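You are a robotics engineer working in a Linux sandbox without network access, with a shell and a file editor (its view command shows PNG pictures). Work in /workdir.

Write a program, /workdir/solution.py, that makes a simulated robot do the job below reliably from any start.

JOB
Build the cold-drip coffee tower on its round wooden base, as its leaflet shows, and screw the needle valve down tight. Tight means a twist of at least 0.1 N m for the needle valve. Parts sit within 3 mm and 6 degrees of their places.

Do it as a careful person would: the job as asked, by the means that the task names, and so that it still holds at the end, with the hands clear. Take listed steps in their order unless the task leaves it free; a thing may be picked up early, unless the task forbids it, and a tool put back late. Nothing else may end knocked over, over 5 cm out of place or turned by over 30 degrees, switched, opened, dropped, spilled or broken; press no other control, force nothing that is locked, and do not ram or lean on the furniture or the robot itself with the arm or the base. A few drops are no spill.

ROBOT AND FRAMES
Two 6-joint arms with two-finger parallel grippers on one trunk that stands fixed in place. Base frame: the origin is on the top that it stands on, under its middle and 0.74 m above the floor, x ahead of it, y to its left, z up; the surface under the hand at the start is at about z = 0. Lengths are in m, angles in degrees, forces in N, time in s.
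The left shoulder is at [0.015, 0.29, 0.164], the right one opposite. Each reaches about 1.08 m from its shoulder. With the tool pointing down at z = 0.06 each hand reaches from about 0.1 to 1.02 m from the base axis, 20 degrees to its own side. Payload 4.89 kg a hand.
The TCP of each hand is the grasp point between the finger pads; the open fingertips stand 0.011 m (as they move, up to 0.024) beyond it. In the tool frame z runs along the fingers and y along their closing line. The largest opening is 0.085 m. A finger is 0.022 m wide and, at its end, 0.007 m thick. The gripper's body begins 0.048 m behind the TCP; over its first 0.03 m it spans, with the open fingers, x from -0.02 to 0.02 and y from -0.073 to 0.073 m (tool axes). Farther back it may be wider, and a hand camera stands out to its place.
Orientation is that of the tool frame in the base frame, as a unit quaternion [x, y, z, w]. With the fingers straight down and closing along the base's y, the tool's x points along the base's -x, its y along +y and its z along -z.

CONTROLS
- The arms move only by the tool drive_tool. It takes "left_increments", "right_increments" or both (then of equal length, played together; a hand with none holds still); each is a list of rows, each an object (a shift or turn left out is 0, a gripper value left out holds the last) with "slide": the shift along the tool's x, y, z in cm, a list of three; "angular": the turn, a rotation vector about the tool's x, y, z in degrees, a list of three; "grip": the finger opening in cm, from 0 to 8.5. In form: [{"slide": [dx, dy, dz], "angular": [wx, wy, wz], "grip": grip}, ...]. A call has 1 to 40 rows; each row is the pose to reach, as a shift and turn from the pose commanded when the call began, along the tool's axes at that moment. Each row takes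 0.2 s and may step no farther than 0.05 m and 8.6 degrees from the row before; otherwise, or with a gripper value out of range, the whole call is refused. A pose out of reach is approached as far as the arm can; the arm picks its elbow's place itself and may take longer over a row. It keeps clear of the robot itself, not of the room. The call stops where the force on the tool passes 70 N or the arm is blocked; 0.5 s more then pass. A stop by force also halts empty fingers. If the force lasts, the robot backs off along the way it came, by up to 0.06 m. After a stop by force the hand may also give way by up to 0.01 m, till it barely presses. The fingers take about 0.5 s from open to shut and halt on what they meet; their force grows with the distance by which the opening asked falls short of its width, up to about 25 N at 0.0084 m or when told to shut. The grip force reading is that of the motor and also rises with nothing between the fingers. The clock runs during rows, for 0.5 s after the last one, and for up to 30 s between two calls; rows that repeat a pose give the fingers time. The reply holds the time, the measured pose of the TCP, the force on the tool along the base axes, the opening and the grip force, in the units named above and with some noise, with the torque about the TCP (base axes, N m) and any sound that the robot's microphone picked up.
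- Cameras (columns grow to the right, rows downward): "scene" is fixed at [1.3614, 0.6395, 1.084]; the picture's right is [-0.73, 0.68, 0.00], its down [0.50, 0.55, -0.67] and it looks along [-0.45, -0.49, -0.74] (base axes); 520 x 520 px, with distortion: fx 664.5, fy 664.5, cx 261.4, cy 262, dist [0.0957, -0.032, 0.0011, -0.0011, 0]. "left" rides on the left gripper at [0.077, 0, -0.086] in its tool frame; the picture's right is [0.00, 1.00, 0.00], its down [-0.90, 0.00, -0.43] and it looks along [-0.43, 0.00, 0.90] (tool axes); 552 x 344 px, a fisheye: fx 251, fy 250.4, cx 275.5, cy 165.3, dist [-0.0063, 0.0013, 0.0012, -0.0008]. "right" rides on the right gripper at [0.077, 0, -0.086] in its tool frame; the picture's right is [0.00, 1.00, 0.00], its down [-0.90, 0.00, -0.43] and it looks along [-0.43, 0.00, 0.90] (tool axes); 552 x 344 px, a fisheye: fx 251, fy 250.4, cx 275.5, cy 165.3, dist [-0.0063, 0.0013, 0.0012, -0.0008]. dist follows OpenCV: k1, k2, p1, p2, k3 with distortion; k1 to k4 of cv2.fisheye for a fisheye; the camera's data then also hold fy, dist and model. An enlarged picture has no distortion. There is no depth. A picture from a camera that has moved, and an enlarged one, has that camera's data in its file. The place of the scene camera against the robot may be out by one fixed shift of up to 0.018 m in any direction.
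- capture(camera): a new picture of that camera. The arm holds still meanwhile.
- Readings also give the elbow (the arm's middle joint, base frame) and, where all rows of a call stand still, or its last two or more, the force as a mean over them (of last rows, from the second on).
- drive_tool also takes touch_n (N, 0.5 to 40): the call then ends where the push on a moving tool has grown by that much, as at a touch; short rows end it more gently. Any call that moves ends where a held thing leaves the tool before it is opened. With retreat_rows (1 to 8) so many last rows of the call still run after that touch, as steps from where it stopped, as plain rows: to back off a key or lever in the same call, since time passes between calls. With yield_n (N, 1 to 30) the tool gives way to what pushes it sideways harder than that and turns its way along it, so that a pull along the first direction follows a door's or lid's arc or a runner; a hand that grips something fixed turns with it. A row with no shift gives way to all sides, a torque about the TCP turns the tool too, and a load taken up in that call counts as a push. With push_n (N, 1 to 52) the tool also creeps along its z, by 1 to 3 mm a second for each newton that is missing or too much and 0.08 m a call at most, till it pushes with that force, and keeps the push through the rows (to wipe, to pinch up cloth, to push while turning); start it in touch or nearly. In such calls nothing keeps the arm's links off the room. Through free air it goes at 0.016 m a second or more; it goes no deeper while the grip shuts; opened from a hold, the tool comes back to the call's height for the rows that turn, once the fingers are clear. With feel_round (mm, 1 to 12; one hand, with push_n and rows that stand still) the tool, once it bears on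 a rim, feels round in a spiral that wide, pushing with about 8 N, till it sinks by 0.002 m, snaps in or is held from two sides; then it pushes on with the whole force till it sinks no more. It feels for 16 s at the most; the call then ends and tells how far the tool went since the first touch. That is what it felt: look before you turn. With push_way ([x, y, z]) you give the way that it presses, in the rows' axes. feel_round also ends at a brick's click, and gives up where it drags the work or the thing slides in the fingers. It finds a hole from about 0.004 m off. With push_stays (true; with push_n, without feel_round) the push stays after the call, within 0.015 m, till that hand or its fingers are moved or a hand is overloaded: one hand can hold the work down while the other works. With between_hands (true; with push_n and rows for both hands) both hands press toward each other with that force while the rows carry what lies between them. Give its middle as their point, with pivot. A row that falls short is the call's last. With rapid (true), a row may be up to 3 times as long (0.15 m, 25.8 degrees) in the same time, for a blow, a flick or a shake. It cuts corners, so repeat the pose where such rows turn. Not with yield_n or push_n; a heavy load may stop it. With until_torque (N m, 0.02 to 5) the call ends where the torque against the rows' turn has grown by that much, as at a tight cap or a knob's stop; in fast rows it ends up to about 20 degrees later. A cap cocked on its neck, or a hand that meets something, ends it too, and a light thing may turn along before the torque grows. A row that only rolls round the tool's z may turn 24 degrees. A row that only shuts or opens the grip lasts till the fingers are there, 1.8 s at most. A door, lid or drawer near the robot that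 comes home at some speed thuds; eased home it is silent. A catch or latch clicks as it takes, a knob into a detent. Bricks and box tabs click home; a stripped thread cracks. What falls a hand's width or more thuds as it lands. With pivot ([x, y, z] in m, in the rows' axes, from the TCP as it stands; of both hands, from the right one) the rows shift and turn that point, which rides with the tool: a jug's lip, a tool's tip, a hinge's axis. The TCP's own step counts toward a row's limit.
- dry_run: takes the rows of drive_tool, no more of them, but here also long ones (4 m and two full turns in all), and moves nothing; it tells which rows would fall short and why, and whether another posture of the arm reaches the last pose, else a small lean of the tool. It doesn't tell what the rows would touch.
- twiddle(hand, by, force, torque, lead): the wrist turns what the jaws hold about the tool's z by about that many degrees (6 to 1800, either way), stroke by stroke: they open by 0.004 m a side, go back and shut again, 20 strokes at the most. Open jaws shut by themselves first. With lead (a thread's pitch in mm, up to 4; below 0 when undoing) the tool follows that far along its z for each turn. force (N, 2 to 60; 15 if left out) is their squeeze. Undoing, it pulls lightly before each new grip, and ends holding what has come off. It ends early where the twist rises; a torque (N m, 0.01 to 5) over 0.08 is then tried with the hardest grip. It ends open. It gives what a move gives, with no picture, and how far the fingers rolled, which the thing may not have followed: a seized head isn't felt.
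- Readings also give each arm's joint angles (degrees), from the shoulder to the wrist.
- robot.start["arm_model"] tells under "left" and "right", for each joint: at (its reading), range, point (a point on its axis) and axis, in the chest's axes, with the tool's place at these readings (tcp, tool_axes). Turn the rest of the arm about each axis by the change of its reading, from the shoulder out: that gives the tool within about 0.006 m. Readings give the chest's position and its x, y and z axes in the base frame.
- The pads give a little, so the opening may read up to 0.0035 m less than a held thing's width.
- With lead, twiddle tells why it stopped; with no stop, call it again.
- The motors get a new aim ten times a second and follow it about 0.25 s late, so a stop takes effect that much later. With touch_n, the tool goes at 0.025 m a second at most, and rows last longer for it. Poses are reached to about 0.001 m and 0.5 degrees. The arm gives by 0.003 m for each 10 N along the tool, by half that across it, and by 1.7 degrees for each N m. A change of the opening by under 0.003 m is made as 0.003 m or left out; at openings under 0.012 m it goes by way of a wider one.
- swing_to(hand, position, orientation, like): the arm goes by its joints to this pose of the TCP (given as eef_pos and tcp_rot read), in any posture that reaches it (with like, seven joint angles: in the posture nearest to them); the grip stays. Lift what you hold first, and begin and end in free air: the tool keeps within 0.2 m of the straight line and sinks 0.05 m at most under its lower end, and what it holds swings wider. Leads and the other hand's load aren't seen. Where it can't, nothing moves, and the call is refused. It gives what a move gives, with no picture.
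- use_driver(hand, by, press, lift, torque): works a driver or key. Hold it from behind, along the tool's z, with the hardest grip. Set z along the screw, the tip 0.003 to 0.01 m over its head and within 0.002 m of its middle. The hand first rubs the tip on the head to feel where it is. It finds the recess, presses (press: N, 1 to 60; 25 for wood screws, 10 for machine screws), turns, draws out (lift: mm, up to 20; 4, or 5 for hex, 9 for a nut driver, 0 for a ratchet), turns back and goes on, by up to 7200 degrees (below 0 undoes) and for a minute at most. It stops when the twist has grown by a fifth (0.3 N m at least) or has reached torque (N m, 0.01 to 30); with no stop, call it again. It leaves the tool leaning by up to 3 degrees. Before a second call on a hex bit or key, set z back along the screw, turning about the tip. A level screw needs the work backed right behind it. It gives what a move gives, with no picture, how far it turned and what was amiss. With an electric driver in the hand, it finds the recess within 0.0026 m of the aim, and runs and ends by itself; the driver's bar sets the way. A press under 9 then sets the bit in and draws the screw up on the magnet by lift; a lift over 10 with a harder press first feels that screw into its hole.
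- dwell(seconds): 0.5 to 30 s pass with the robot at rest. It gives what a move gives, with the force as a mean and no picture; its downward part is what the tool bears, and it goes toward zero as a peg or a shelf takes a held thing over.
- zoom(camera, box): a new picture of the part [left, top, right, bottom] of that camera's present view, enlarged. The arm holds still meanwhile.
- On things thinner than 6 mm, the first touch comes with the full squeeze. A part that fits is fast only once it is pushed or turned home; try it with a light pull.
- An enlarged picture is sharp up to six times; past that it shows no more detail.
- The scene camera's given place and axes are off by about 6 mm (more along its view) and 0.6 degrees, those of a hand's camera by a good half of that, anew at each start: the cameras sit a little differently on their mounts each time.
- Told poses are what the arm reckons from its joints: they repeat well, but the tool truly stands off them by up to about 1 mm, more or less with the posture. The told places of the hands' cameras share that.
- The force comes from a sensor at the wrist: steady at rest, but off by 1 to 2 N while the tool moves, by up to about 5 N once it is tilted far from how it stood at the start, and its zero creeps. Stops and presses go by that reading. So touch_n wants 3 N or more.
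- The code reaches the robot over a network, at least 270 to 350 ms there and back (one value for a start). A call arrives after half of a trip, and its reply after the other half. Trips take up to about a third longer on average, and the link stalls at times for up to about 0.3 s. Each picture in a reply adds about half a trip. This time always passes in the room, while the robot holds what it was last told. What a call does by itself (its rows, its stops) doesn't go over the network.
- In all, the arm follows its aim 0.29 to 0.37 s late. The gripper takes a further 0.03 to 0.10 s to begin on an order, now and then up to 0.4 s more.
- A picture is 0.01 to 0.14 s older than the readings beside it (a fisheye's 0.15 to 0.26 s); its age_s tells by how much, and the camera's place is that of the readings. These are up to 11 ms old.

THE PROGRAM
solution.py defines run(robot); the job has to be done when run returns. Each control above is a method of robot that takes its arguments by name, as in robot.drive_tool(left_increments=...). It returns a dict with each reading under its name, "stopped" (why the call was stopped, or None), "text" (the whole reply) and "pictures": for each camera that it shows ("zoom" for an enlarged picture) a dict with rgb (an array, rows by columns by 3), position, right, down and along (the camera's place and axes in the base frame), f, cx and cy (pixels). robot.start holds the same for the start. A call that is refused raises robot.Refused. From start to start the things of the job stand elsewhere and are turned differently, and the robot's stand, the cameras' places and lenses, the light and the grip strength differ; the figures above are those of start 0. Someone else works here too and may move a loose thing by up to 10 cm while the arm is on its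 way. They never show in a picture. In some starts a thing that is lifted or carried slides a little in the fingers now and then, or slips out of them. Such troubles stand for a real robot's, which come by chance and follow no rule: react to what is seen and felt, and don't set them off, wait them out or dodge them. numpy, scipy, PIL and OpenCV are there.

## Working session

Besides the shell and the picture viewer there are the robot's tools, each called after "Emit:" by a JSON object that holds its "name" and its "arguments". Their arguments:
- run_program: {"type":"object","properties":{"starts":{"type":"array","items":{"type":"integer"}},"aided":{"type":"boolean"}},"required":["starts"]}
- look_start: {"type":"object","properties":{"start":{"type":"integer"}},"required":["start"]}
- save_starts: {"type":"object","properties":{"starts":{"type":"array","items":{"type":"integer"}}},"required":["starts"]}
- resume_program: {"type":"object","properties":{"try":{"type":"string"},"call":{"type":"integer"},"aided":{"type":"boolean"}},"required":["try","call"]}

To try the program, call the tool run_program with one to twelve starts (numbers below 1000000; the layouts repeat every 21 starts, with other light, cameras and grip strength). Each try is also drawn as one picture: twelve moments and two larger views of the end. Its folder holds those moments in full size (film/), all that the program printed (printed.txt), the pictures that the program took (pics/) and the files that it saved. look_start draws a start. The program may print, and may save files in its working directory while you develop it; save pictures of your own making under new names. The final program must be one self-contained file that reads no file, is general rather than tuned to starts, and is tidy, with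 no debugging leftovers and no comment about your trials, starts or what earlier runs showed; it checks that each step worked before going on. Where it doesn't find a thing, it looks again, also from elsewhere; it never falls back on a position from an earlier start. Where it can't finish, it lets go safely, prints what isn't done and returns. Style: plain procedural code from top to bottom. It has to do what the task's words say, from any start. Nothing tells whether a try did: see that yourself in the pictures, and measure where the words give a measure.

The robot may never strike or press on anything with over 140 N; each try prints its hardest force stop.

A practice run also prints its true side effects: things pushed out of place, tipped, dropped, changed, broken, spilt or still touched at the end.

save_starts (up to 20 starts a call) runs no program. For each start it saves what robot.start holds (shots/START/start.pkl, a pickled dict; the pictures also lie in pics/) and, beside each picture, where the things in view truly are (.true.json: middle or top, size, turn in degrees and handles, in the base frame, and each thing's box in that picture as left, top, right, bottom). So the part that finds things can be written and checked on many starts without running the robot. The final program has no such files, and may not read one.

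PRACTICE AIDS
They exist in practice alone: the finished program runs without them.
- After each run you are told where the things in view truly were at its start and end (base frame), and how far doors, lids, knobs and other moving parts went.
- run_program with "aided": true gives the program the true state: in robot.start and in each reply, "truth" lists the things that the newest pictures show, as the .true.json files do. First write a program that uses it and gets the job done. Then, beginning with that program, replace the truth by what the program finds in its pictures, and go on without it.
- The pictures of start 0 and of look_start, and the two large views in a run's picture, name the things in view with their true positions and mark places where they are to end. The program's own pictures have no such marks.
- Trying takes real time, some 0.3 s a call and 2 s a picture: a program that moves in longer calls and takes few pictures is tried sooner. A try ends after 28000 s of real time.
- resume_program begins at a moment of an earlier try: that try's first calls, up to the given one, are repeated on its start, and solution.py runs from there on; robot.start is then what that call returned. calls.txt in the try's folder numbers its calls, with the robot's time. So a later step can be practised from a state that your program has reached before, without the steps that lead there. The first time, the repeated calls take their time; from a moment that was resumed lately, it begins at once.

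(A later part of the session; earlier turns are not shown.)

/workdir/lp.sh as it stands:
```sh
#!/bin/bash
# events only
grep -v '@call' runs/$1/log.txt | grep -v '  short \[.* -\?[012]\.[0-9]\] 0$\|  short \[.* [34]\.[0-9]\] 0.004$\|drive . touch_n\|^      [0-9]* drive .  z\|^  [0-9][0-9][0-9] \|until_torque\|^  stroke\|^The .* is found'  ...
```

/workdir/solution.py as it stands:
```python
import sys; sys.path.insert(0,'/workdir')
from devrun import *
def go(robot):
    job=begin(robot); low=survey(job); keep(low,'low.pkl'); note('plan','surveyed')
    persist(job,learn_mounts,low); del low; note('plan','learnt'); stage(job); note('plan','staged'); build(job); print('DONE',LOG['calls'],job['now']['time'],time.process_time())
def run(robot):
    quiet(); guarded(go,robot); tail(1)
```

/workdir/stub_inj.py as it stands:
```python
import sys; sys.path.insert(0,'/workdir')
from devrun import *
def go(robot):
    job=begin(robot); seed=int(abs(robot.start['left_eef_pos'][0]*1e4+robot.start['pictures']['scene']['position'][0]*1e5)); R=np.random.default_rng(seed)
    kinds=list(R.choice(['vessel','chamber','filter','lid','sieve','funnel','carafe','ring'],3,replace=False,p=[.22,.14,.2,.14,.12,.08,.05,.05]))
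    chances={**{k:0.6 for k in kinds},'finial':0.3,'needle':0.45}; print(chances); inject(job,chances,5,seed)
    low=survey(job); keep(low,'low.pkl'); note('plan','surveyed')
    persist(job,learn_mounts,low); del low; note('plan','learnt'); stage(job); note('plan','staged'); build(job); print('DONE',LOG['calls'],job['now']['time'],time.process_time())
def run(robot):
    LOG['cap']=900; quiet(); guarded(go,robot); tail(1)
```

```bash
cd /workdir; cp -r src tmp/src_046; for s in 22 26 30 32 39 40; do echo "== $s"; bash lp.sh 046_start$s 70 | tr ';' '\n' | grep -v '^@\|^pull\|^survey\|^learnt\|^relocate .* 0.[5-9]' | tr '\n' ';'; echo; done
```

```text
== 22
take finial merit=0.216 hand=left turn=171 width=0.018 lean=-95 style=;search sieve 1 [961.1 8.9 12.5] [-0 0.1 1] 0.5762;relocate lid 0.3597 [730 -320 0] [0 0 1];take lid merit=0.265 hand=right turn=70 width=0.0586 lean=25 style=0;!! the lid has slipped out of the fingers.;search lid 1 [781.6 -187.3 8.9] [0 0 1] 0.742;take needle merit=0.155 hand=left turn=150 width=0.022 lean=40 style=0;short [-0.1 -0.5 -3.3] 0;staged;short [0.2 -0.5 7] 0.007;take finial merit=0.546 hand=left turn=-0.332 width=0.018 lean=-70 sty;screw worth=4.9 holder=right hand=left [5 0 -5 -10 -15 -20 -25 -30 -35;DONE 664 1536.6 116.731087596;
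== 26
staged;!! the ring has slipped out of the fingers.;search ring 1 [897 347.8 10] [0 0 1] 0.691;!! the ring has slipped out of the fingers.;search ring 1 [897.7 347.6 10] [0 0 1] 0.6789;short [-0.1 0.5 21.2] 0.021;!! the ring has slipped out of the fingers.;search ring 1 [791.7 257.8 9.5] [0 0 1] 0.684;screw worth=6.13 holder=left hand=right [190 185 180 175 170 165 160 1;DONE 580 1388.3 100.900106698;
== 30
take lid merit=0.228 hand=left turn=150 width=0.0586 lean=-30 style=0;staged;short [-0.1 -0 4.7] 0;short [-0 -0.3 6.6] 0.007;take finial merit=0.283 hand=right turn=280 width=0.018 lean=-35 style;!! the needle has slipped out of the fingers.;search needle 1 [775.8 28.9 57.5] [-0.2 0 1] 0.5713;!! the needle has slipped out of the fingers.;search needle 1 [780.7 27.7 51.1] [-0.1 0 1] 0.5893;screw worth=9.37 holder=right hand=left [240 235 230 225 220 215 210 2;DONE 595 1410.9 114.753672142;
== 32
over 0.8064;over 0.8272;search finial 1 [940 -197.9 13.8] [0 0 1] 0.8307;staged;!! the carafe has slipped out of the fingers.;search carafe 1 [754 153.6 35] [0 0 1] 0.6563;!! the carafe has slipped out of the fingers.;search carafe 1 [850.6 131.9 34.6] [0 0 1] 0.7043;take post merit=0.286 hand=left turn=80 width=0.015 lean=-40 style=1;short [0.7 -0.6 6.8] 0.004;short [-0.1 -0.1 6] 0.004;short [-0.2 0.1 -3] 0;short [-0.3 0.1 21.2] 0.021;!! the finial has slipped out of the fingers.;search finial 1 [911.5 -217.4 13.5] [0 0 -1] 0.6917;relocate finial 0.026 [770 50 27] [0 0 -1];take finial merit=0.225 hand=right turn=80 width=0.018 lean=-170 style;take finial merit=0.32 hand=left turn=240 width=0.018 lean=-140 style=;short [0.6 -0.4 -3] 0;take finial merit=0.573 hand=left turn=0.251 width=0.018 lean=-70 styl;relocate lid 0.3623 [710.7 -227.2 22.5] [0 0 1];screw worth=2.45 holder=right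 hand=left [115 110 105 100 95 90 85 80 7;DONE 683 1600.1 205.690280912;
== 39
relocate finial 0.4983 [850 390 0] [0 0 1];take finial merit=0.166 hand=left turn=320 width=0.018 lean=5 style=1;staged;short [0.4 -0 20.5] 0.021;screw worth=5.33 holder=right hand=left [120 115 110 105 100 95 90 85 ;DONE 651 1386.6 90.596012452;
== 40
staged;search ring 1 [982.7 502.9 10] [0 0 1] 0.6832;!! the ring has moved.;short [-0.1 -0.3 7.3] 0.007;take finial merit=0.172 hand=right turn=189 width=0.018 lean=-95 style;take finial merit=0.366 hand=right turn=-8.89 width=0.018 lean=-65 sty;short [0.3 -0.1 -3] 0;relocate lid 0.2311 [760.2 -84.4 22.5] [0 0 1];take lid merit=0.219 hand=right turn=310 width=0.0586 lean=-55 style=0;screw worth=5.74 holder=right hand=left [110 105 100 95 90 85 80 75 70;DONE 729 1640.9 151.033384463;
```

```bash
cd /workdir && grep -v '@call' runs/046_start30/log.txt | awk '/plan take needle/{n++} n>=2' | head -40 | cut -c1-150; grep -h -B7 "ring has slipped" runs/046_start26/log.txt | grep -v @call | cut -c1-150 | tail -16
```

```text
plan take needle merit=0.487 hand=right number=39 turn=130 width=0.022 opening=0.036 lean=-50 style=1
  111 look needle agree 0.58 view 0.87 d=[0.2 -0.0 -0.2] rot=[-0.1 -0.6 0.0] at [783.3 28.2 5.6]
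      441 drive r touch_n z=110.2 F=[1.1 -2.1 1.6] M=[0.01 0.07 0.09] w=36.0 g=0 
      442 drive r  z=110.2 F=[1.0 -1.9 2.1] M=[0.01 0.04 0.07] w=22.1 g=42 
Trying again, because the needle has slipped out of the fingers.
  112 suspects needle @446 0.60/1.0[766 31 45]z1.0 0.11/1.0[781 34 51]z1.0 0.11/1.0[781 34 51]z1.0
  113 examine needle @450 0.57/0.9[776 29 58]z1.0 0.53/0.9[773 26 58]z1.0 0.44/1.0[766 27 58]z1.0
  search needle 1 [775.8 28.9 57.5] [-0.2 0.0 1.0] 0.5713
The needle is found.
plan take needle merit=0.487 hand=right number=39 turn=130 width=0.022 opening=0.036 lean=-50 style=1
  114 look needle agree 0.55 view 0.87 d=[0.2 0.1 -0.4] rot=[-0.5 0.9 -0.0] at [784.5 27.3 13.2]
      455 drive r touch_n z=117.8 F=[0.6 -2.3 1.3] M=[0.09 -0.02 -0.06] w=36.0 g=0 
      456 drive r  z=117.8 F=[0.7 -2.4 1.8] M=[0.11 0.00 -0.07] w=22.1 g=42 
Trying again, because the needle has slipped out of the fingers.
  115 suspects needle @460 0.58/1.0[777 29 51]z1.0 0.58/1.0[777 29 51]z1.0 0.56/1.0[777 29 45]z1.0
  116 examine needle @464 0.59/0.9[781 28 51]z1.0 0.55/0.9[778 29 51]z1.0 0.55/0.9[778 29 51]z1.0
  search needle 1 [780.7 27.7 51.1] [-0.1 0.0 1.0] 0.5893
The needle is found.
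plan take needle merit=0.372 hand=right number=6 turn=100 width=0.022 opening=0.036 lean=-50 style=0
  117 look needle agree 0.58 view 0.88 d=[0.6 0.5 -1.4] rot=[-0.4 0.7 -0.0] at [784.6 27.1 5.0]
      469 drive r touch_n z=109.7 F=[0.6 -2.8 1.1] M=[0.16 -0.03 -0.13] w=36.0 g=0 
      470 drive r  z=109.4 F=[0.8 -2.5 1.7] M=[0.17 -0.07 -0.13] w=22.1 g=42 
  118 hold needle agree 0.70 view 0.95 d=[-0.3 0.6 -1.6] rot=[-0.1 0.1 0.2] at [759.9 187.4 326.2]
  119 seat lid agree 0.66 view 0.41 d=[1.7 0.8 -0.3] rot=[0.0 0.0 0.0] at [760.7 187.6 296.3]
      478 drive r touch_n z=362.1 F=[0.9 -2.0 1.2] M=[-0.05 0.08 0.15] w=22.1 g=42 
      479 drive r touch_n z=341.5 F=[0.5 -2.3 4.8] M=[0.04 0.10 0.15] w=22.1 g=41 
  short [-0.1 -0.1 -0.9] 0
      480 drive r  z=339.8 F=[0.7 -1.7 1.9] M=[-0.07 0.06 0.10] w=29.6 g=0 
  120 done needle agree 0.60 view 0.86 d=[0.0 0.0 -1.1] rot=[0.0 0.0 0.0] at [760.6 187.5 237.3]
plan screw worth=9.37 holder=right hand=left [240.0 235.0 230.0 225.0 220.0 215.0 210.0 205.0 200.0 195.0 190.0 185.0 180.0 175.0 170.0 165.0 160.0 15
  121 top lid agree 0.75 view 0.70 d=[0.5 0.3 -1.4] rot=[0.0 0.0 0.0] at [761.0 187.8 295.2]
      485 drive r touch_n z=297.1 F=[0.7 -2.2 1.8] M=[-0.13 0.04 0.13] w=73.6 g=0 
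      486 drive r  z=297.4 F=[1.0 -2.7 4.3] M=[-0.12 0.03 0.11] w=58.9 g=42 
  122 top needle agree 0.58 view 0.83 d=[-1.8 -1.2 -0.8] rot=[0.0 0.0 0.0] at [758.8 186.3 237.6]
      489 drive l touch_n z=344.9 F=[0.0 -1.9 1.0] M=[0.30 0.07 0.05] w=30.7 g=0 
      490 drive l  z=345.1 F=[0.6 -0.8 1.5] M=[0.28 0.02 0.06] w=22.1 g=41 
      491 drive l until_torque z=344.7 F=[0.6 -1.7 5.1] M=[0.35 -0.07 -0.03] w=22.1 g=41 
      492 drive l  z=343.8 F=[-0.5 -1.8 1.9] M=[0.30 -0.16 -0.03] w=31.7 g=0 
  stroke 99.69 False -0.015
      494 drive l  z=345.3 F=[1.3 -0.5 3.0] M=[0.10 0.16 -0.04] w=21.6 g=41 
--
  045 seat post agree 0.67 view 1.00 d=[-0.3 -0.0 -0.2] rot=[0.0 0.0 0.0] at [770.8 -10.7 10.3]
plan take ring merit=0.983 hand=left number=16 turn=120 width=0.0475 opening=0.0615 lean=0 style=0
  046 look ring agree 0.65 view 0.90 d=[-0.3 0.4 -0.7] rot=[0.0 0.0 -0.4] at [896.7 348.2 -0.7]
      198 drive l touch_n z=24.8 F=[0.2 0.3 -0.2] M=[-0.03 0.05 0.01] w=62.0 g=0 
  TRUTH @199 ring now at [897 349 10]
      199 drive l  z=25.1 F=[-0.1 0.4 0.0] M=[0.01 -0.08 0.04] w=47.2 g=41 
Trying again, because the ring has slipped out of the fingers.
--
  083 seat post agree 0.52 view 1.00 d=[-1.5 -2.5 -0.4] rot=[0.0 0.0 0.0] at [851.6 -60.3 125.1]
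  084 seat post agree 0.74 view 0.95 d=[-2.3 -2.5 -0.2] rot=[0.0 0.0 0.0] at [770.9 -11.6 125.3]
plan take ring merit=0.954 hand=left number=13 turn=180 width=0.0475 opening=0.0615 lean=-15 style=0
  085 look ring agree 0.60 view 0.88 d=[-0.3 0.0 -0.7] rot=[0.0 0.0 -0.7] at [717.1 298.1 -0.7]
      329 drive l touch_n z=26.5 F=[-1.9 -0.1 -0.6] M=[0.07 -0.24 -0.06] w=61.2 g=0 
      330 drive l  z=26.7 F=[-1.4 -0.2 -1.1] M=[0.06 -0.32 -0.05] w=48.0 g=40 
Trying again, because the ring has slipped out of the fingers.
```

```bash
cd /workdir && sed -i 's/inject(job,chances,5,seed)/inject(job,chances,4,seed)/; s/LOG\[.cap.\]=900/LOG["cap"]=1000/' stub_inj.py && cp stub_inj.py solution.py && tail -4 solution.py && du -sh runs && df -h /workdir | tail -1
```

```text
    low=survey(job); keep(low,'low.pkl'); note('plan','surveyed')
    persist(job,learn_mounts,low); del low; note('plan','learnt'); stage(job); note('plan','staged'); build(job); print('DONE',LOG['calls'],job['now']['time'],time.process_time())
def run(robot):
    LOG["cap"]=1000; quiet(); guarded(go,robot); tail(1)
15G	runs
/dev/vda        252G   17G   65G  20% /
```

Emit:
{"name": "run_program", "arguments": {"starts": [48,50,52,57,58,59], "aided": true}}

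```text
start 48: the program ran to its end; ended at 1988 s after 790 calls; force stops 0; side effects: none; picture: runs/047_start48/film.png
truly, at the start (base frame, m): tower base middle [0.799, -0.033, 0.01], turned 90.0 degrees; tower post middle [0.738, -0.234, 0.07], turned 89.0 degrees; tower post middle [0.69, -0.36, 0.07], turned 89.0 degrees; tower post middle [0.691, -0.318, 0.07], turned 89.0 degrees; tower post middle [0.691, -0.276, 0.07], turned 89.0 degrees; tower post middle [0.692, -0.234, 0.07], turned 89.0 degrees; tower post middle [0.692, -0.192, 0.07], turned 89.0 degrees; brass finial middle [0.902, -0.236, 0.013], turned 61.0 degrees; brass finial middle [0.937, -0.202, 0.013], turned -180.0 degrees; brass finial middle [0.871, -0.324, 0.013], turned -18.0 degrees; tower ring middle [0.907, 0.295, 0.01], turned -177.0 degrees; tower ring middle [0.753, 0.271, 0.01], turned 90.0 degrees; small carafe middle [0.778, 0.134, 0.036], turned 106.0 degrees; drip funnel middle [0.93, 0.046, 0.009], turned -142.0 degrees; amber coffee chamber middle [0.865, 0.144, 0.033], turned -90.0 degrees; stemmed filter middle [0.993, -0.2, 0.027], turned -119.0 degrees
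truly, at the end (base frame, m): tower base middle [0.8, -0.033, 0.01], turned 90.0 degrees; tower post middle [0.745, -0.033, 0.182], turned 89.0 degrees; tower post middle [0.827, 0.014, 0.068], turned 169.0 degrees; tower post middle [0.827, -0.08, 0.068], turned 88.0 degrees; tower post middle [0.745, -0.033, 0.068], turned 90.0 degrees; tower post middle [0.828, 0.014, 0.182], turned -101.0 degrees; tower post middle [0.827, -0.08, 0.182], turned 158.0 degrees; brass finial middle [0.745, -0.033, 0.254], turned -21.0 degrees; brass finial middle [0.828, -0.081, 0.254], turned -178.0 degrees; brass finial middle [0.828, 0.014, 0.254], turned 175.0 degrees; tower ring middle [0.8, -0.033, 0.24], turned -150.0 degrees; tower ring middle [0.8, -0.033, 0.125], turned -30.0 degrees; small carafe middle [0.8, -0.034, 0.052], turned 135.0 degrees; drip funnel middle [0.8, -0.034, 0.09], turned -151.0 degrees; amber coffee chamber middle [0.801, -0.033, 0.14], turned 30.0 degrees; stemmed filter middle [0.801, -0.032, 0.138], turned -107.0 degrees
DONE 788 1987.7 313.732897561

start 50: the program ran to its end; ended at 1681 s after 750 calls; force stops 0; side effects: none; picture: runs/047_start50/film.png
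truly, at the start (base frame, m): tower base middle [0.859, 0.176, 0.01], turned -89.0 degrees; tower post middle [0.727, 0.001, 0.07], turned 91.0 degrees; tower post middle [0.684, -0.127, 0.07], turned 91.0 degrees; tower post middle [0.683, -0.085, 0.07], turned 91.0 degrees; tower post middle [0.682, -0.043, 0.07], turned 91.0 degrees; tower post middle [0.681, -0.001, 0.07], turned 91.0 degrees; tower post middle [0.68, 0.041, 0.07], turned 91.0 degrees; brass finial middle [0.799, -0.153, 0.013], turned 8.0 degrees; brass finial middle [1.002, -0.106, 0.013], turned 39.0 degrees; brass finial middle [0.871, -0.155, 0.013], turned -6.0 degrees; tower ring middle [0.922, 0.504, 0.01], turned 176.0 degrees; tower ring middle [0.755, 0.535, 0.01], turned -86.0 degrees; small carafe middle [0.793, 0.315, 0.036], turned 59.0 degrees; drip funnel middle [0.934, 0.303, 0.009], turned -88.0 degrees; amber coffee chamber middle [0.729, 0.418, 0.033], turned -178.0 degrees; stemmed filter middle [0.714, 0.182, 0.027], turned -59.0 degrees
truly, at the end (base frame, m): tower base middle [0.904, 0.134, 0.01], turned -88.0 degrees; tower post middle [0.879, 0.087, 0.182], turned -148.0 degrees; tower post middle [0.876, 0.181, 0.068], turned 91.0 degrees; tower post middle [0.879, 0.086, 0.068], turned 133.0 degrees; tower post middle [0.96, 0.136, 0.068], turned 3.0 degrees; tower post middle [0.876, 0.182, 0.182], turned 163.0 degrees; tower post middle [0.96, 0.137, 0.182], turned -137.0 degrees; brass finial middle [0.96, 0.137, 0.254], turned 58.0 degrees; brass finial middle [0.876, 0.182, 0.254], turned 12.0 degrees; brass finial middle [0.88, 0.087, 0.254], turned -135.0 degrees; tower ring middle [0.905, 0.135, 0.125], turned -88.0 degrees; tower ring middle [0.906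, 0.135, 0.24], turned 152.0 degrees; small carafe middle [0.905, 0.133, 0.052], turned 159.0 degrees; drip funnel middle [0.905, 0.133, 0.09], turned -104.0 degrees; amber coffee chamber middle [0.906, 0.135, 0.14], turned -67.0 degrees; stemmed filter middle [0.906, 0.135, 0.138], turned -148.0 degrees
DONE 750 1681.3 150.426599826

start 52: the program ran to its end; ended at 1731 s after 709 calls; force stops 0; side effects: none; picture: runs/047_start52/film.png
truly, at the start (base frame, m): tower base middle [0.873, 0.155, 0.01], turned -160.0 degrees; tower post middle [0.733, 0.007, 0.07], turned 90.0 degrees; tower post middle [0.687, -0.119, 0.07], turned 90.0 degrees; tower post middle [0.687, -0.077, 0.07], turned 90.0 degrees; tower post middle [0.687, -0.035, 0.07], turned 90.0 degrees; tower post middle [0.687, 0.007, 0.07], turned 90.0 degrees; tower post middle [0.687, 0.049, 0.07], turned 90.0 degrees; brass finial middle [0.776, -0.02, 0.013], turned -172.0 degrees; brass finial middle [0.845, -0.156, 0.013], turned -14.0 degrees; brass finial middle [0.838, -0.192, 0.013], turned 74.0 degrees; tower ring middle [0.914, 0.581, 0.01], turned -52.0 degrees; tower ring middle [0.697, 0.479, 0.01], turned 93.0 degrees; small carafe middle [0.763, 0.319, 0.036], turned 79.0 degrees; drip funnel middle [0.949, 0.41, 0.009], turned 31.0 degrees; amber coffee chamber middle [0.862, 0.3, 0.033], turned -54.0 degrees; stemmed filter middle [0.692, 0.231, 0.027], turned -100.0 degrees
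truly, at the end (base frame, m): tower base middle [0.873, 0.154, 0.01], turned -160.0 degrees; tower post middle [0.819, 0.163, 0.182], turned 91.0 degrees; tower post middle [0.908, 0.197, 0.068], turned 123.0 degrees; tower post middle [0.892, 0.103, 0.068], turned 141.0 degrees; tower post middle [0.819, 0.164, 0.068], turned 91.0 degrees; tower post middle [0.908, 0.196, 0.182], turned 170.0 degrees; tower post middle [0.892, 0.103, 0.182], turned -180.0 degrees; brass finial middle [0.818, 0.163, 0.254], turned -169.0 degrees; brass finial middle [0.892, 0.103, 0.254], turned 145.0 degrees; brass finial middle [0.907, 0.196, 0.254], turned 174.0 degrees; tower ring middle [0.873, 0.154, 0.24], turned -159.0 degrees; tower ring middle [0.873, 0.154, 0.125], turned 80.0 degrees; small carafe middle [0.873, 0.156, 0.052], turned 80.0 degrees; drip funnel middle [0.873, 0.155, 0.09], turned 32.0 degrees; amber coffee chamber middle [0.873, 0.155, 0.14], turned -93.0 degrees; stemmed filter middle [0.873, 0.155, 0.138], turned 50.0 degrees
DONE 707 1730.5 158.246234337

start 57: the program ran to its end; ended at 1773 s after 842 calls; force stops 0; side effects: none; picture: runs/047_start57/film.png
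truly, at the start (base frame, m): tower base middle [0.794, 0.226, 0.01], turned -100.0 degrees; tower post middle [0.783, 0.057, 0.07], turned 90.0 degrees; tower post middle [0.737, -0.069, 0.07], turned 90.0 degrees; tower post middle [0.737, -0.027, 0.07], turned 90.0 degrees; tower post middle [0.737, 0.015, 0.07], turned 90.0 degrees; tower post middle [0.737, 0.057, 0.07], turned 90.0 degrees; tower post middle [0.737, 0.099, 0.07], turned 90.0 degrees; brass finial middle [0.825, -0.024, 0.013], turned -68.0 degrees; brass finial middle [0.739, -0.163, 0.013], turned -170.0 degrees; brass finial middle [0.953, 0.086, 0.013], turned -20.0 degrees; tower ring middle [0.96, 0.5, 0.01], turned -168.0 degrees; tower ring middle [0.784, 0.538, 0.01], turned 89.0 degrees; small carafe middle [0.792, 0.4, 0.036], turned 111.0 degrees; drip funnel middle [0.901, 0.359, 0.009], turned 102.0 degrees; amber coffee chamber middle [1.019, 0.257, 0.033], turned 166.0 degrees; stemmed filter middle [1.018, 0.124, 0.027], turned 166.0 degrees
truly, at the end (base frame, m): tower base middle [0.794, 0.23, 0.01], turned -101.0 degrees; tower post middle [0.758, 0.189, 0.182], turned 89.0 degrees; tower post middle [0.847, 0.22, 0.067], turned 90.0 degrees; tower post middle [0.758, 0.189, 0.068], turned 91.0 degrees; tower post middle [0.848, 0.22, 0.182], turned 90.0 degrees; tower post middle [0.776, 0.282, 0.182], turned 90.0 degrees; brass finial middle [0.758, 0.189, 0.254], turned -122.0 degrees; brass finial middle [0.777, 0.282, 0.254], turned 94.0 degrees; brass finial middle [0.848, 0.22, 0.254], turned -120.0 degrees; tower ring middle [0.794, 0.23, 0.125], turned 139.0 degrees; tower ring middle [0.794, 0.23, 0.24], turned 139.0 degrees; small carafe middle [0.793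, 0.23, 0.052], turned 110.0 degrees; drip funnel middle [0.793, 0.23, 0.09], turned 102.0 degrees; amber coffee chamber middle [0.795, 0.23, 0.14], turned 136.0 degrees; stemmed filter middle [0.795, 0.23, 0.138], turned 170.0 degrees; drip spreader middle [0.795, 0.231, 0.177], turned 93.0 degrees
DONE 842 1773.0 159.922111375

start 58: the program ran to its end; ended at 2208 s after 1006 calls; force stops 0; side effects: none; picture: runs/047_start58/film.png
truly, at the start (base frame, m): tower base middle [0.87, 0.14, 0.01], turned 90.0 degrees; tower post middle [0.783, -0.043, 0.07], turned 90.0 degrees; tower post middle [0.737, -0.169, 0.07], turned 90.0 degrees; tower post middle [0.737, -0.127, 0.07], turned 90.0 degrees; tower post middle [0.737, -0.085, 0.07], turned 90.0 degrees; tower post middle [0.737, -0.043, 0.07], turned 90.0 degrees; tower post middle [0.737, -0.001, 0.07], turned 90.0 degrees; brass finial middle [0.827, -0.006, 0.013], turned 56.0 degrees; brass finial middle [0.841, -0.095, 0.013], turned -106.0 degrees; brass finial middle [0.913, -0.115, 0.013], turned 15.0 degrees; tower ring middle [0.952, 0.497, 0.01], turned -100.0 degrees; tower ring middle [0.779, 0.489, 0.01], turned 3.0 degrees; small carafe middle [0.858, 0.353, 0.036], turned -98.0 degrees; drip funnel middle [0.985, 0.272, 0.009], turned 5.0 degrees; amber coffee chamber middle [0.899, 0.264, 0.033], turned -3.0 degrees; stemmed filter middle [0.751, 0.15, 0.027], turned 10.0 degrees
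truly, at the end (base frame, m): tower base middle [0.87, 0.14, 0.01], turned 90.0 degrees; tower post middle [0.897, 0.093, 0.182], turned 163.0 degrees; tower post middle [0.815, 0.141, 0.182], turned 90.0 degrees; tower post middle [0.897, 0.188, 0.068], turned 91.0 degrees; tower post middle [0.897, 0.093, 0.068], turned 149.0 degrees; tower post middle [0.815, 0.141, 0.068], turned 79.0 degrees; tower post middle [0.897, 0.188, 0.182], turned 160.0 degrees; brass finial middle [0.697, 0.055, 0.009], turned 154.0 degrees; brass finial middle [0.897, 0.188, 0.254], turned -90.0 degrees; brass finial middle [0.897, 0.093, 0.254], turned -26.0 degrees; tower ring middle [0.87, 0.14, 0.125], turned -150.0 degrees; tower ring middle [0.869, 0.14, 0.24], turned -150.0 degrees; small carafe middle [0.869, 0.14, 0.052], turned -100.0 degrees; drip funnel middle [0.869, 0.14, 0.09], turned 3.0 degrees; amber coffee chamber middle [0.869, 0.141, 0.14], turned 87.0 degrees; stemmed filter middle [0.869, 0.141, 0.138], turned 77.0 degrees
RuntimeError: call cap

start 59: the program ran to its end; ended at 970 s after 400 calls; force stops 0; side effects: none; picture: runs/047_start59/film.png
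truly, at the start (base frame, m): tower base middle [0.821, -0.009, 0.01], turned 87.0 degrees; tower post middle [0.733, -0.193, 0.07], turned 90.0 degrees; tower post middle [0.687, -0.319, 0.07], turned 90.0 degrees; tower post middle [0.687, -0.277, 0.07], turned 90.0 degrees; tower post middle [0.687, -0.235, 0.07], turned 90.0 degrees; tower post middle [0.687, -0.193, 0.07], turned 90.0 degrees; tower post middle [0.687, -0.151, 0.07], turned 90.0 degrees; brass finial middle [0.785, -0.262, 0.013], turned 3.0 degrees; brass finial middle [0.715, -0.1, 0.013], turned 41.0 degrees; brass finial middle [0.792, -0.347, 0.013], turned 53.0 degrees; tower ring middle [0.901, 0.274, 0.01], turned -110.0 degrees; tower ring middle [0.698, 0.288, 0.01], turned 97.0 degrees; small carafe middle [0.684, 0.091, 0.036], turned -14.0 degrees; drip funnel middle [0.935, 0.136, 0.009], turned 70.0 degrees; amber coffee chamber middle [0.955, 0.048, 0.033], turned -6.0 degrees; stemmed filter middle [0.986, -0.022, 0.027], turned -166.0 degrees
truly, at the end (base frame, m): tower base middle [0.82, -0.01, 0.01], turned 87.0 degrees; tower post middle [0.732, -0.193, 0.07], turned 90.0 degrees; tower post middle [0.845, -0.058, 0.068], turned 127.0 degrees; tower post middle [0.766, -0.007, 0.068], turned 87.0 degrees; tower post middle [0.686, -0.235, 0.07], turned 90.0 degrees; tower post middle [0.686, -0.193, 0.07], turned 90.0 degrees; tower post middle [0.873, 0.066, 0.037], turned 158.0 degrees; brass finial middle [0.785, -0.262, 0.013], turned 3.0 degrees; brass finial middle [0.715, -0.1, 0.013], turned 41.0 degrees; brass finial middle [0.792, -0.347, 0.013], turned 53.0 degrees; tower ring middle [0.873, 0.069, 0.038], turned -154.0 degrees; tower ring middle [0.698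, 0.288, 0.01], turned 97.0 degrees; small carafe middle [0.819, -0.011, 0.052], turned 45.0 degrees; drip funnel middle [0.819, -0.012, 0.09], turned 68.0 degrees; amber coffee chamber middle [0.79, 0.159, 0.033], turned -76.0 degrees; stemmed filter middle [0.947, 0.039, 0.027], turned -154.0 degrees
devjob.Missing: the ring cannot be found
```

```bash
cd /workdir; cat > ev.sh <<'E'
#!/bin/bash
bash lp.sh $1 ${2:-70} | tr ';' '\n' | grep -v '^@\|^pull\|^survey\|^learnt\|^relocate .* 0.[5-9]\|^{\|^screw' | uniq -c | sed 's/^ *1 //; s/^ *//; s/ has slipped out of the fingers./ slip/' | tr '\n' ';'; echo
E
for s in 48 50 52 57 58 59; do echo "== $s"; bash ev.sh 047_start$s; done
```

```text
== 48
relocate filter 0.4837 [770 -460 0] [0 0 1];take filter merit=0.161 hand=right turn=200 width=0.013 lean=-20 style;staged;short [0.1 0.4 7] 0.007;INJECTED needle [889 -182 95] @ 270;!! the needle slip;search needle 1 [854.8 -247.1 7.9] [-1 -0 0.1] 0.6968;take needle merit=0.158 hand=right turn=171 width=0.022 lean=-90 style;relocate needle 0.2249 [770 444.6 3] [-0 -1 0.1];take needle merit=0.729 hand=left turn=198 width=0.022 lean=65 style=2;INJECTED needle [756 431 37] @ 300;!! the needle slip;search needle 1 [762.5 377 7.5] [0.5 -0.8 0.1] 0.6069;take needle merit=0.225 hand=left turn=180 width=0.022 lean=-45 style=;INJECTED needle [745 394 36] @ 313;!! the needle slip;search needle 1 [757.9 382.6 7.5] [0.5 -0.8 0.1] 0.6199;relocate needle 0.2114 [770 444.6 3] [-0 -1 0.1];take needle merit=0.796 hand=left turn=0 width=0.022 lean=45 style=2;take needle merit=0.211 hand=left turn=180 width=0.022 lean=-40 style=;short [-0.7 0 14.9] 0;INJECTED sieve [820 -12 195] @ 432;!! the sieve slip;search sieve 1 [801.6 -32.2 156.1] [0 0 1] 0.4463;take sieve merit=0.254 hand=right turn=160 width=0.012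 lean=-5 style=0;short [0 0.1 -3.3] 0;search finial 1 [915.8 -225.3 9.9] [0.4 0.9 0] 0.6524;!! the finial has moved.;take finial merit=0.343 hand=right turn=180 width=0.018 lean=-100 styl;!! the finial slip;search finial 1 [892 -213.9 8.7] [0.4 0.9 0] 0.6143;take finial merit=0.193 hand=right turn=369 width=0.018 lean=105 style;take finial merit=0.451 hand=right turn=171 width=0.018 lean=-65 style;!! the finial slip;search finial 1 [872.3 -188.6 10.5] [-1 -0.2 0] 0.6609;relocate finial 0.4638 [833.3 -268.3 9] [0.5 -0.9 0];take finial merit=0.69 hand=right turn=180 width=0.018 lean=-90 style=;take finial merit=0.473 hand=right turn=0.114 width=0.018 lean=-60 sty;DONE 788 1987.7 313.732897561;
== 50
!! the base is not where it was.;search base 1 [906.7 135.2 9.9] [0 0 1] 0.6936;short [-0.1 -0.1 -3.3] 0;take needle merit=0.0635 hand=right turn=280 width=0.022 lean=35 style;staged;INJECTED funnel [934 286 52] @ 162;!! the funnel slip;search funnel 1 [936.3 304.7 8.6] [0 0 1] 0.8297;INJECTED filter [732 148 71] @ 276;!! the filter slip;search filter 1 [719 177.7 26.8] [0 0 1] 0.7968;INJECTED filter [754 182 75] @ 290;!! the filter slip;search filter 1 [754.4 229.2 11.7] [0.4 0.9 -0.2] 0.666;take filter merit=0.359 hand=left turn=180 width=0.013 lean=-70 style=;INJECTED filter [770 219 49] @ 304;!! the filter slip;search filter 1 [743.6 257.2 11.9] [-0.4 0.9 -0.2] 0.6743;relocate filter 0.1046 [770 193.7 17.8] [0 1 -0.2];take filter merit=0.655 hand=left turn=-180 width=0.013 lean=-105 styl;take filter merit=0.308 hand=left turn=0.0846 width=0.013 lean=-60 sty;short [0 0.3 13.9] 0.014;short [-0 -0 4.4] 0;short [-0.5 -0.1 3.1] 0;short [1.3 0.1 3.6] 0;DONE 750 1681.3 150.426599826;
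== 52
!! the needle slip;search needle 1 [730.8 44.9 50.8] [0 0 1] 0.6154;INJECTED needle [799 67 72] @ 76;!! the needle slip;search needle 1 [774.3 44.8 20.4] [0.9 -0.3 -0.2] 0.6585;take needle merit=0.846 hand=left turn=-179 lean=-80 style=9;take needle merit=0.553 hand=left turn=0.288 width=0.022 lean=-65 styl;staged;search chamber 1 [844 348.8 32.8] [0 0 1] 0.6948;!! the chamber has moved.;INJECTED chamber [874 292 114] @ 276;!! the chamber slip;search chamber 1 [941.4 335.7 28] [1 0.2 0.2] 0.6241;take chamber merit=0.556 hand=left turn=360 width=0.055 lean=95 style=;INJECTED chamber [875 323 75] @ 289;!! the chamber slip;search chamber 1 [975.8 343.9 28.2] [1 0.2 0.2] 0.6088;take chamber merit=0.324 hand=left turn=351 width=0.055 lean=105 style;INJECTED chamber [868 315 76] @ 303;!! the chamber slip;search chamber 1 [966.2 335.9 28.3] [1 0.3 0.2] 0.6115;take chamber merit=0.339 hand=left turn=171 width=0.055 lean=-120 styl;take chamber merit=0.58 hand=left turn=-9.04 width=0.055 lean=-70 styl;short [0.5 0.1 7] 0.007;!! the sieve slip;search sieve 1 [924.1 -81 11.5] [0 0 1] 0.6033;DONE 707 1730.5 158.246234337;
== 57
INJECTED finial [891 225 47] @ 123;!! the finial slip;search finial 1 [905.2 192.5 9.5] [0.2 1 0] 0.6616;take finial merit=0.488 hand=left turn=171 width=0.018 lean=-75 style=;take needle merit=0.0308 hand=left turn=140 width=0.022 lean=-30 style;INJECTED needle [930 185 93] @ 152;!! the needle slip;search needle 1 [849.2 21.5 7.5] [0.3 0.9 0.1] 0.6572;take needle merit=0.47 hand=left turn=171 width=0.022 lean=-65 style=2;INJECTED needle [915 69 45] @ 166;!! the needle slip;search needle 1 [883 55.7 7.7] [-0.8 0.6 0.1] 0.6112;relocate needle 0.4939 [900 45.4 3] [0 1 0.1];take needle merit=0.702 hand=left turn=180 width=0.022 lean=-85 style=;take needle merit=0.449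 hand=left turn=8.54 width=0.022 lean=-55 style;INJECTED needle [885 116 43] @ 194;!! the needle slip;search needle 1 [764 142.2 7.7] [0.9 -0.3 0.1] 0.6573;relocate needle 0.4685 [900 45.4 3] [0 1 0.1];take needle merit=0.201 hand=left turn=180 lean=-80 style=9;take needle merit=0.469 hand=left turn=0.223 width=0.022 lean=-55 styl;!! the needle has moved.;take needle merit=0.344 hand=left turn=180 width=0.022 lean=50 style=2;short [0 -0.2 15.3] 0;short [1.7 0 15.5] 0;short [-0.6 1.6 15.7] 0;short [-1.7 -0 15.7] 0;short [0.2 -1.6 15.6] 0;short [3.1 0.7 15.8] 0;short [0.7 3.4 15.4] 0;short [-0.8 2.7 15.7] 0;take needle merit=0.0611 hand=left turn=0 width=0.022 lean=30 style=0;search filter 1 [1001.5 114.4 27.3] [0 0 1] 0.7534;staged;short [0.4 0.3 -3.1] 0;short [0.5 -0.2 21.2] 0.021;take finial merit=0.476 hand=left turn=0.0675 width=0.018 lean=-60 sty;DONE 842 1773 159.922111375;
== 58
INJECTED needle [824 8 40] @ 62;!! the needle slip;search needle 1 [809.3 6.2 45.1] [0 0 1] 0.6254;short [0.5 0.2 3.1] 0;short [0.2 -0.3 3.5] 0;short [1.6 0.1 3.4] 0;short [-0.3 1.5 3.9] 0;short [-1.2 -0.2 3.8] 0;short [0 -1 3.6] 0;short [3.4 -0.2 3.3] 0;short [1.7 2.2 3.6] 0;short [-1 2.2 3.8] 0;short [-2.3 0 3.7] 0;short [-1.2 -3 3.6] 0;short [1.8 -2.2 3.6] 0;!! the finial does not go home.;short [0.6 -0.2 3.7] 0;!! the finial slip;search finial 1 [842.4 -92.8 13.2] [0 0 1] 0.8188;search finial 1 [875.7 -49.4 13.8] [0 0 1] 0.8284;!! the finial has moved.;take finial merit=0.256 hand=left turn=110 width=0.018 lean=-25 style=;short [0.5 -0 3] 0;short [0.2 0.2 3.7] 0;short [1.8 0 3.1] 0;short [0.1 2.2 3.3] 0;short [-1 0.1 3.6] 0;short [0.7 -1.8 3.1] 0;short [3.6 0.5 3.3] 0;short [1.5 2.5 3] 0;INJECTED needle [903 -83 49] @ 373;!! the needle slip;search needle 1 [893.3 -76 7.6] [-0.4 -0.9 0.1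] 0.6748;relocate needle 0.1091 [747.7 -231.4 3] [0.5 -0.9 0.1];take needle merit=0.197 hand=right turn=180 lean=-80 style=9;!! the right hand cannot bring the needle to its place.;take needle merit=0.729 hand=right turn=171 width=0.022 lean=65 style=;INJECTED needle [756 -434 39] @ 403;!! the needle slip;search needle 1 [789.6 -385.4 7.7] [0.6 0.8 0.1] 0.6951;take needle merit=0.612 hand=right turn=180 width=0.022 lean=-70 style;INJECTED needle [755 -458 37] @ 416;!! the needle slip;search needle 1 [801.1 -404.3 8.1] [0.8 0.6 0.1] 0.718;take needle merit=0.452 hand=right turn=-9 width=0.022 lean=55 style=2;take needle merit=0.417 hand=right turn=180 width=0.022 lean=-50 style;!! the right hand cannot bring the needle to its place.;take needle merit=0.593 hand=right turn=189 width=0.022 lean=60 style=;take needle merit=0.54 hand=right turn=351 width=0.022 lean=45 style=2;!! the right hand cannot bring the needle to its place.;take needle merit=0.729 hand=right turn=9.31 width=0.022 lean=65 style;staged;short [-0.3 0.5 9.7] 0;short [-0.1 0.7 9.3] 0;!! the chamber slip;search chamber 1 [923.9 349.9 28] [0.9 0.4 0.2] 0.553;take chamber merit=0.69 hand=left turn=-180 width=0.055 lean=-90 style;!! the chamber slip;search chamber 1 [953.1 360.6 29] [0.9 0.4 0.2] 0.6016;take chamber merit=0.519 hand=left turn=351 width=0.055 lean=90 style=;take chamber merit=0.5 hand=left turn=-171 width=0.055 lean=-60 style=;short [0.9 -0.1 7.6] 0.007;short [0.1 -0.4 5] 0;short [0.4 0.1 4.5] 0;!! the sieve slip;search sieve 1 [871.2 145.4 181.2] [-0.2 -0.2 1] 0.5665;short [-0.4 0 3.1] 0;short [-0.1 0 3.4] 0;short [1.8 -0.4 3.3] 0;short [0.4 2.1 3.2] 0;short [-1.9 0.7 3.2] 0;short [0.4 -1.3 3.1] 0;short [2.4 0.6 5.1] 0;short [1.7 2.5 11.7] 0;short [-1.2 2.2 12.8] 0;short [-3.2 -0.3 3] 0;short [-1.8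 -2.4 3] 0;!! the finial slip;Traceback (most recent call last):;File "/workdir/src/e_move.py", line 41, in play;reply = ask(job, "drive_tool", **{hand + "_increments": rows}, **optio;File "/workdir/devrun.py", line 52, in ask;if LOG['calls']>LOG.get('cap',1100): raise RuntimeError('call cap');^^^^^^^^^^^^^^^^^^^^^^^^^^^^^^;RuntimeError: call cap;
== 59
staged;INJECTED ring [903 155 114] @ 246;!! the ring slip;search ring 1 [904 199.2 10.8] [0 0 1] 0.6055;INJECTED ring [913 188 73] @ 263;!! the ring slip;search ring 1 [903.8 200.1 10.7] [0 0 1] 0.6333;INJECTED ring [910 90 226] @ 281;!! the ring slip;search ring 1 [915.8 123.6 10.4] [0 0 1] 0.644;INJECTED ring [840 17 149] @ 299;!! the ring slip;Traceback (most recent call last):;File "/workdir/src/n_build.py", line 28, in persist;find_again(job, thing);~~~~~~~~~~^^^^^^^^^^^^;File "/workdir/src/k_act.py", line 128, in find_again;raise Missing(f"the {thing['kind']} cannot be found");devjob.Missing: the ring cannot be found;
```

```bash
cd /workdir && f=runs/047_start58/log.txt; n=$(grep -n "short \[0.5 0.2 3.1\]" $f | head -1 | cut -d: -f1); sed -n "$((n-16)),$((n+3))p" $f | grep -v @call | cut -c1-140; echo ...; n=$(grep -n "short \[-0.4 0.0 3.1\]" $f | head -1 | cut -d: -f1); sed -n "$((n-12)),$((n))p" $f | grep -v @call | cut -c1-140; echo ...; n=$(grep -n "cannot bring" $f | sed -n 2p | cut -d: -f1); sed -n "$((n-7)),$((n+6))p" $f | grep -v @call | cut -c1-140
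```

```text
  008 hold vessel agree 0.65 view 0.97 d=[0.3 0.0 0.4] rot=[0.6 -0.1 0.1] at [770.8 260.6 34.1]
      79 drive l touch_n z=85.2 F=[1.8 -0.1 1.4] M=[0.10 0.25 -0.08] w=58.8 g=35 stopped in row 18 (left hand): touch
  short [0.3 0.1 0.5] 0
      80 drive l  z=85.1 F=[1.7 0.3 0.8] M=[0.05 0.21 -0.08] w=65.9 g=0 
  009 look vessel agree 0.64 view 1.00 d=[0.6 -0.3 1.7] rot=[0.0 0.0 0.0] at [770.6 259.7 1.7]
plan relocate finial 0.6271 [770.0 -270.0 0.0] [0.0 0.0 1.0]
plan take finial merit=0.501 hand=right number=13 turn=300 width=0.018 opening=0.032 lean=-15 style=0
  010 look finial agree 0.81 view 1.00 d=[0.1 -1.4 2.7] rot=[0.0 0.0 0.0] at [840.8 -95.7 2.7]
      87 drive r touch_n z=38.4 F=[-0.1 0.0 0.5] M=[-0.01 -0.05 0.05] w=32.3 g=0 
      88 drive r  z=38.6 F=[-0.6 -1.4 2.4] M=[0.17 -0.01 0.02] w=18.1 g=36 
  011 hold finial agree 0.75 view 0.84 d=[-1.3 -0.4 2.6] rot=[-0.5 0.4 0.2] at [767.9 -270.8 37.4]
      94 drive r touch_n z=39.1 F=[-0.1 -1.2 2.2] M=[0.11 -0.04 0.02] w=17.6 g=36 stopped in row 17 (right hand): touch
      95 drive r touch_n z=39.1 F=[-0.1 -1.5 2.3] M=[0.11 -0.04 0.02] w=17.6 g=36 stopped in row 4 (right hand): touch
      96 drive r touch_n z=39.1 F=[-0.2 -0.8 2.6] M=[0.04 -0.11 0.02] w=17.6 g=36 stopped in row 5 (right hand): touch
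  short [0.5 0.2 3.1] 0
  012 hold finial agree 0.78 view 0.81 d=[-0.3 -0.3 0.6] rot=[-0.3 0.1 0.1] at [769.2 -270.3 34.0]
      102 drive r touch_n z=39.0 F=[-0.3 -0.1 1.3] M=[0.03 -0.05 0.05] w=17.6 g=36 stopped in row 17 (right hand): touch
      103 drive r touch_n z=39.0 F=[-0.1 0.0 1.6] M=[-0.02 -0.06 0.06] w=17.6 g=36 stopped in row 4 (right hand): touch
...
plan take ring merit=0.933 hand=left number=12 turn=170 width=0.0475 opening=0.0615 lean=-20 style=0
  183 look ring agree 0.62 view 0.82 d=[1.2 0.1 3.0] rot=[0.0 0.0 -0.1] at [779.1 491.9 3.0]
      834 drive l touch_n z=26.4 F=[-1.2 0.6 -0.7] M=[0.00 -0.16 -0.01] w=61.9 g=0 
      835 drive l  z=26.9 F=[-1.6 1.1 -0.7] M=[-0.05 -0.25 -0.01] w=48.1 g=36 
  184 hold ring agree 0.66 view 0.73 d=[-0.3 -0.1 3.2] rot=[-0.2 -0.1 -0.5] at [869.8 141.8 256.4]
  185 seat post agree 0.37 view 0.31 d=[-2.5 -1.2 -0.2] rot=[0.0 0.0 0.0] at [896.0 189.0 125.3]
  186 seat post agree 0.00 view 0.00 d=[0.0 0.0 0.0] rot=[0.0 0.0 0.0] at [898.1 94.3 125.5]
  187 seat post agree 0.00 view 0.00 d=[0.0 0.0 0.0] rot=[0.0 0.0 0.0] at [815.6 143.2 125.5]
      845 drive l touch_n z=256.6 F=[0.5 0.6 1.4] M=[0.03 0.09 0.02] w=48.1 g=36 stopped in row 10 (left hand): touch
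      846 drive l touch_n z=256.9 F=[0.6 0.6 2.1] M=[0.04 0.07 0.01] w=48.1 g=36 stopped in row 4 (left hand): touch
      847 drive l touch_n z=256.9 F=[0.5 0.4 2.4] M=[0.06 0.07 0.01] w=48.1 g=35 stopped in row 5 (left hand): touch
  short [-0.4 0.0 3.1] 0
...
  086 hold needle agree 0.70 view 0.89 d=[-0.3 -0.6 0.1] rot=[-0.1 0.1 0.1] at [877.9 -159.2 39.3]
  087 look finial agree 0.72 view 0.40 d=[-0.0 -0.0 0.1] rot=[0.0 0.0 0.0] at [889.5 -151.5 0.1]
      469 drive r touch_n z=105.4 F=[-0.7 0.5 1.3] M=[-0.23 -0.06 0.00] w=21.6 g=36 
  TRUTH @470 finial now at [881 -155 13]
      470 drive r touch_n z=98.8 F=[1.2 0.1 1.5] M=[-0.09 0.03 0.12] w=21.6 g=36 
  088 look finial agree 0.79 view 0.74 d=[-0.2 0.5 1.3] rot=[0.0 0.0 0.0] at [880.1 -156.3 1.3]
Trying again, because the right hand cannot bring the needle to its place.
  089 hold needle agree 0.74 view 0.89 d=[-0.2 -0.2 -0.1] rot=[-0.4 0.4 0.2] at [891.9 -151.7 38.8]
  090 hold needle agree 0.75 view 0.88 d=[-0.6 -0.6 0.9] rot=[-0.2 0.1 0.0] at [748.1 -379.3 37.7]
      479 drive r touch_n z=30.1 F=[-1.9 0.5 1.7] M=[-0.03 -0.25 0.16] w=21.6 g=36 stopped in row 17 (right hand): touch
      480 drive r touch_n z=30.2 F=[-1.3 1.2 2.0] M=[-0.07 -0.26 0.17] w=21.6 g=36 stopped in row 3 (right hand): touch
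      481 drive r touch_n z=30.1 F=[-1.8 0.9 2.0] M=[-0.08 -0.26 0.17] w=21.6 g=36 stopped in row 3 (right hand): touch
  short [-0.6 -0.2 2.8] 0
```

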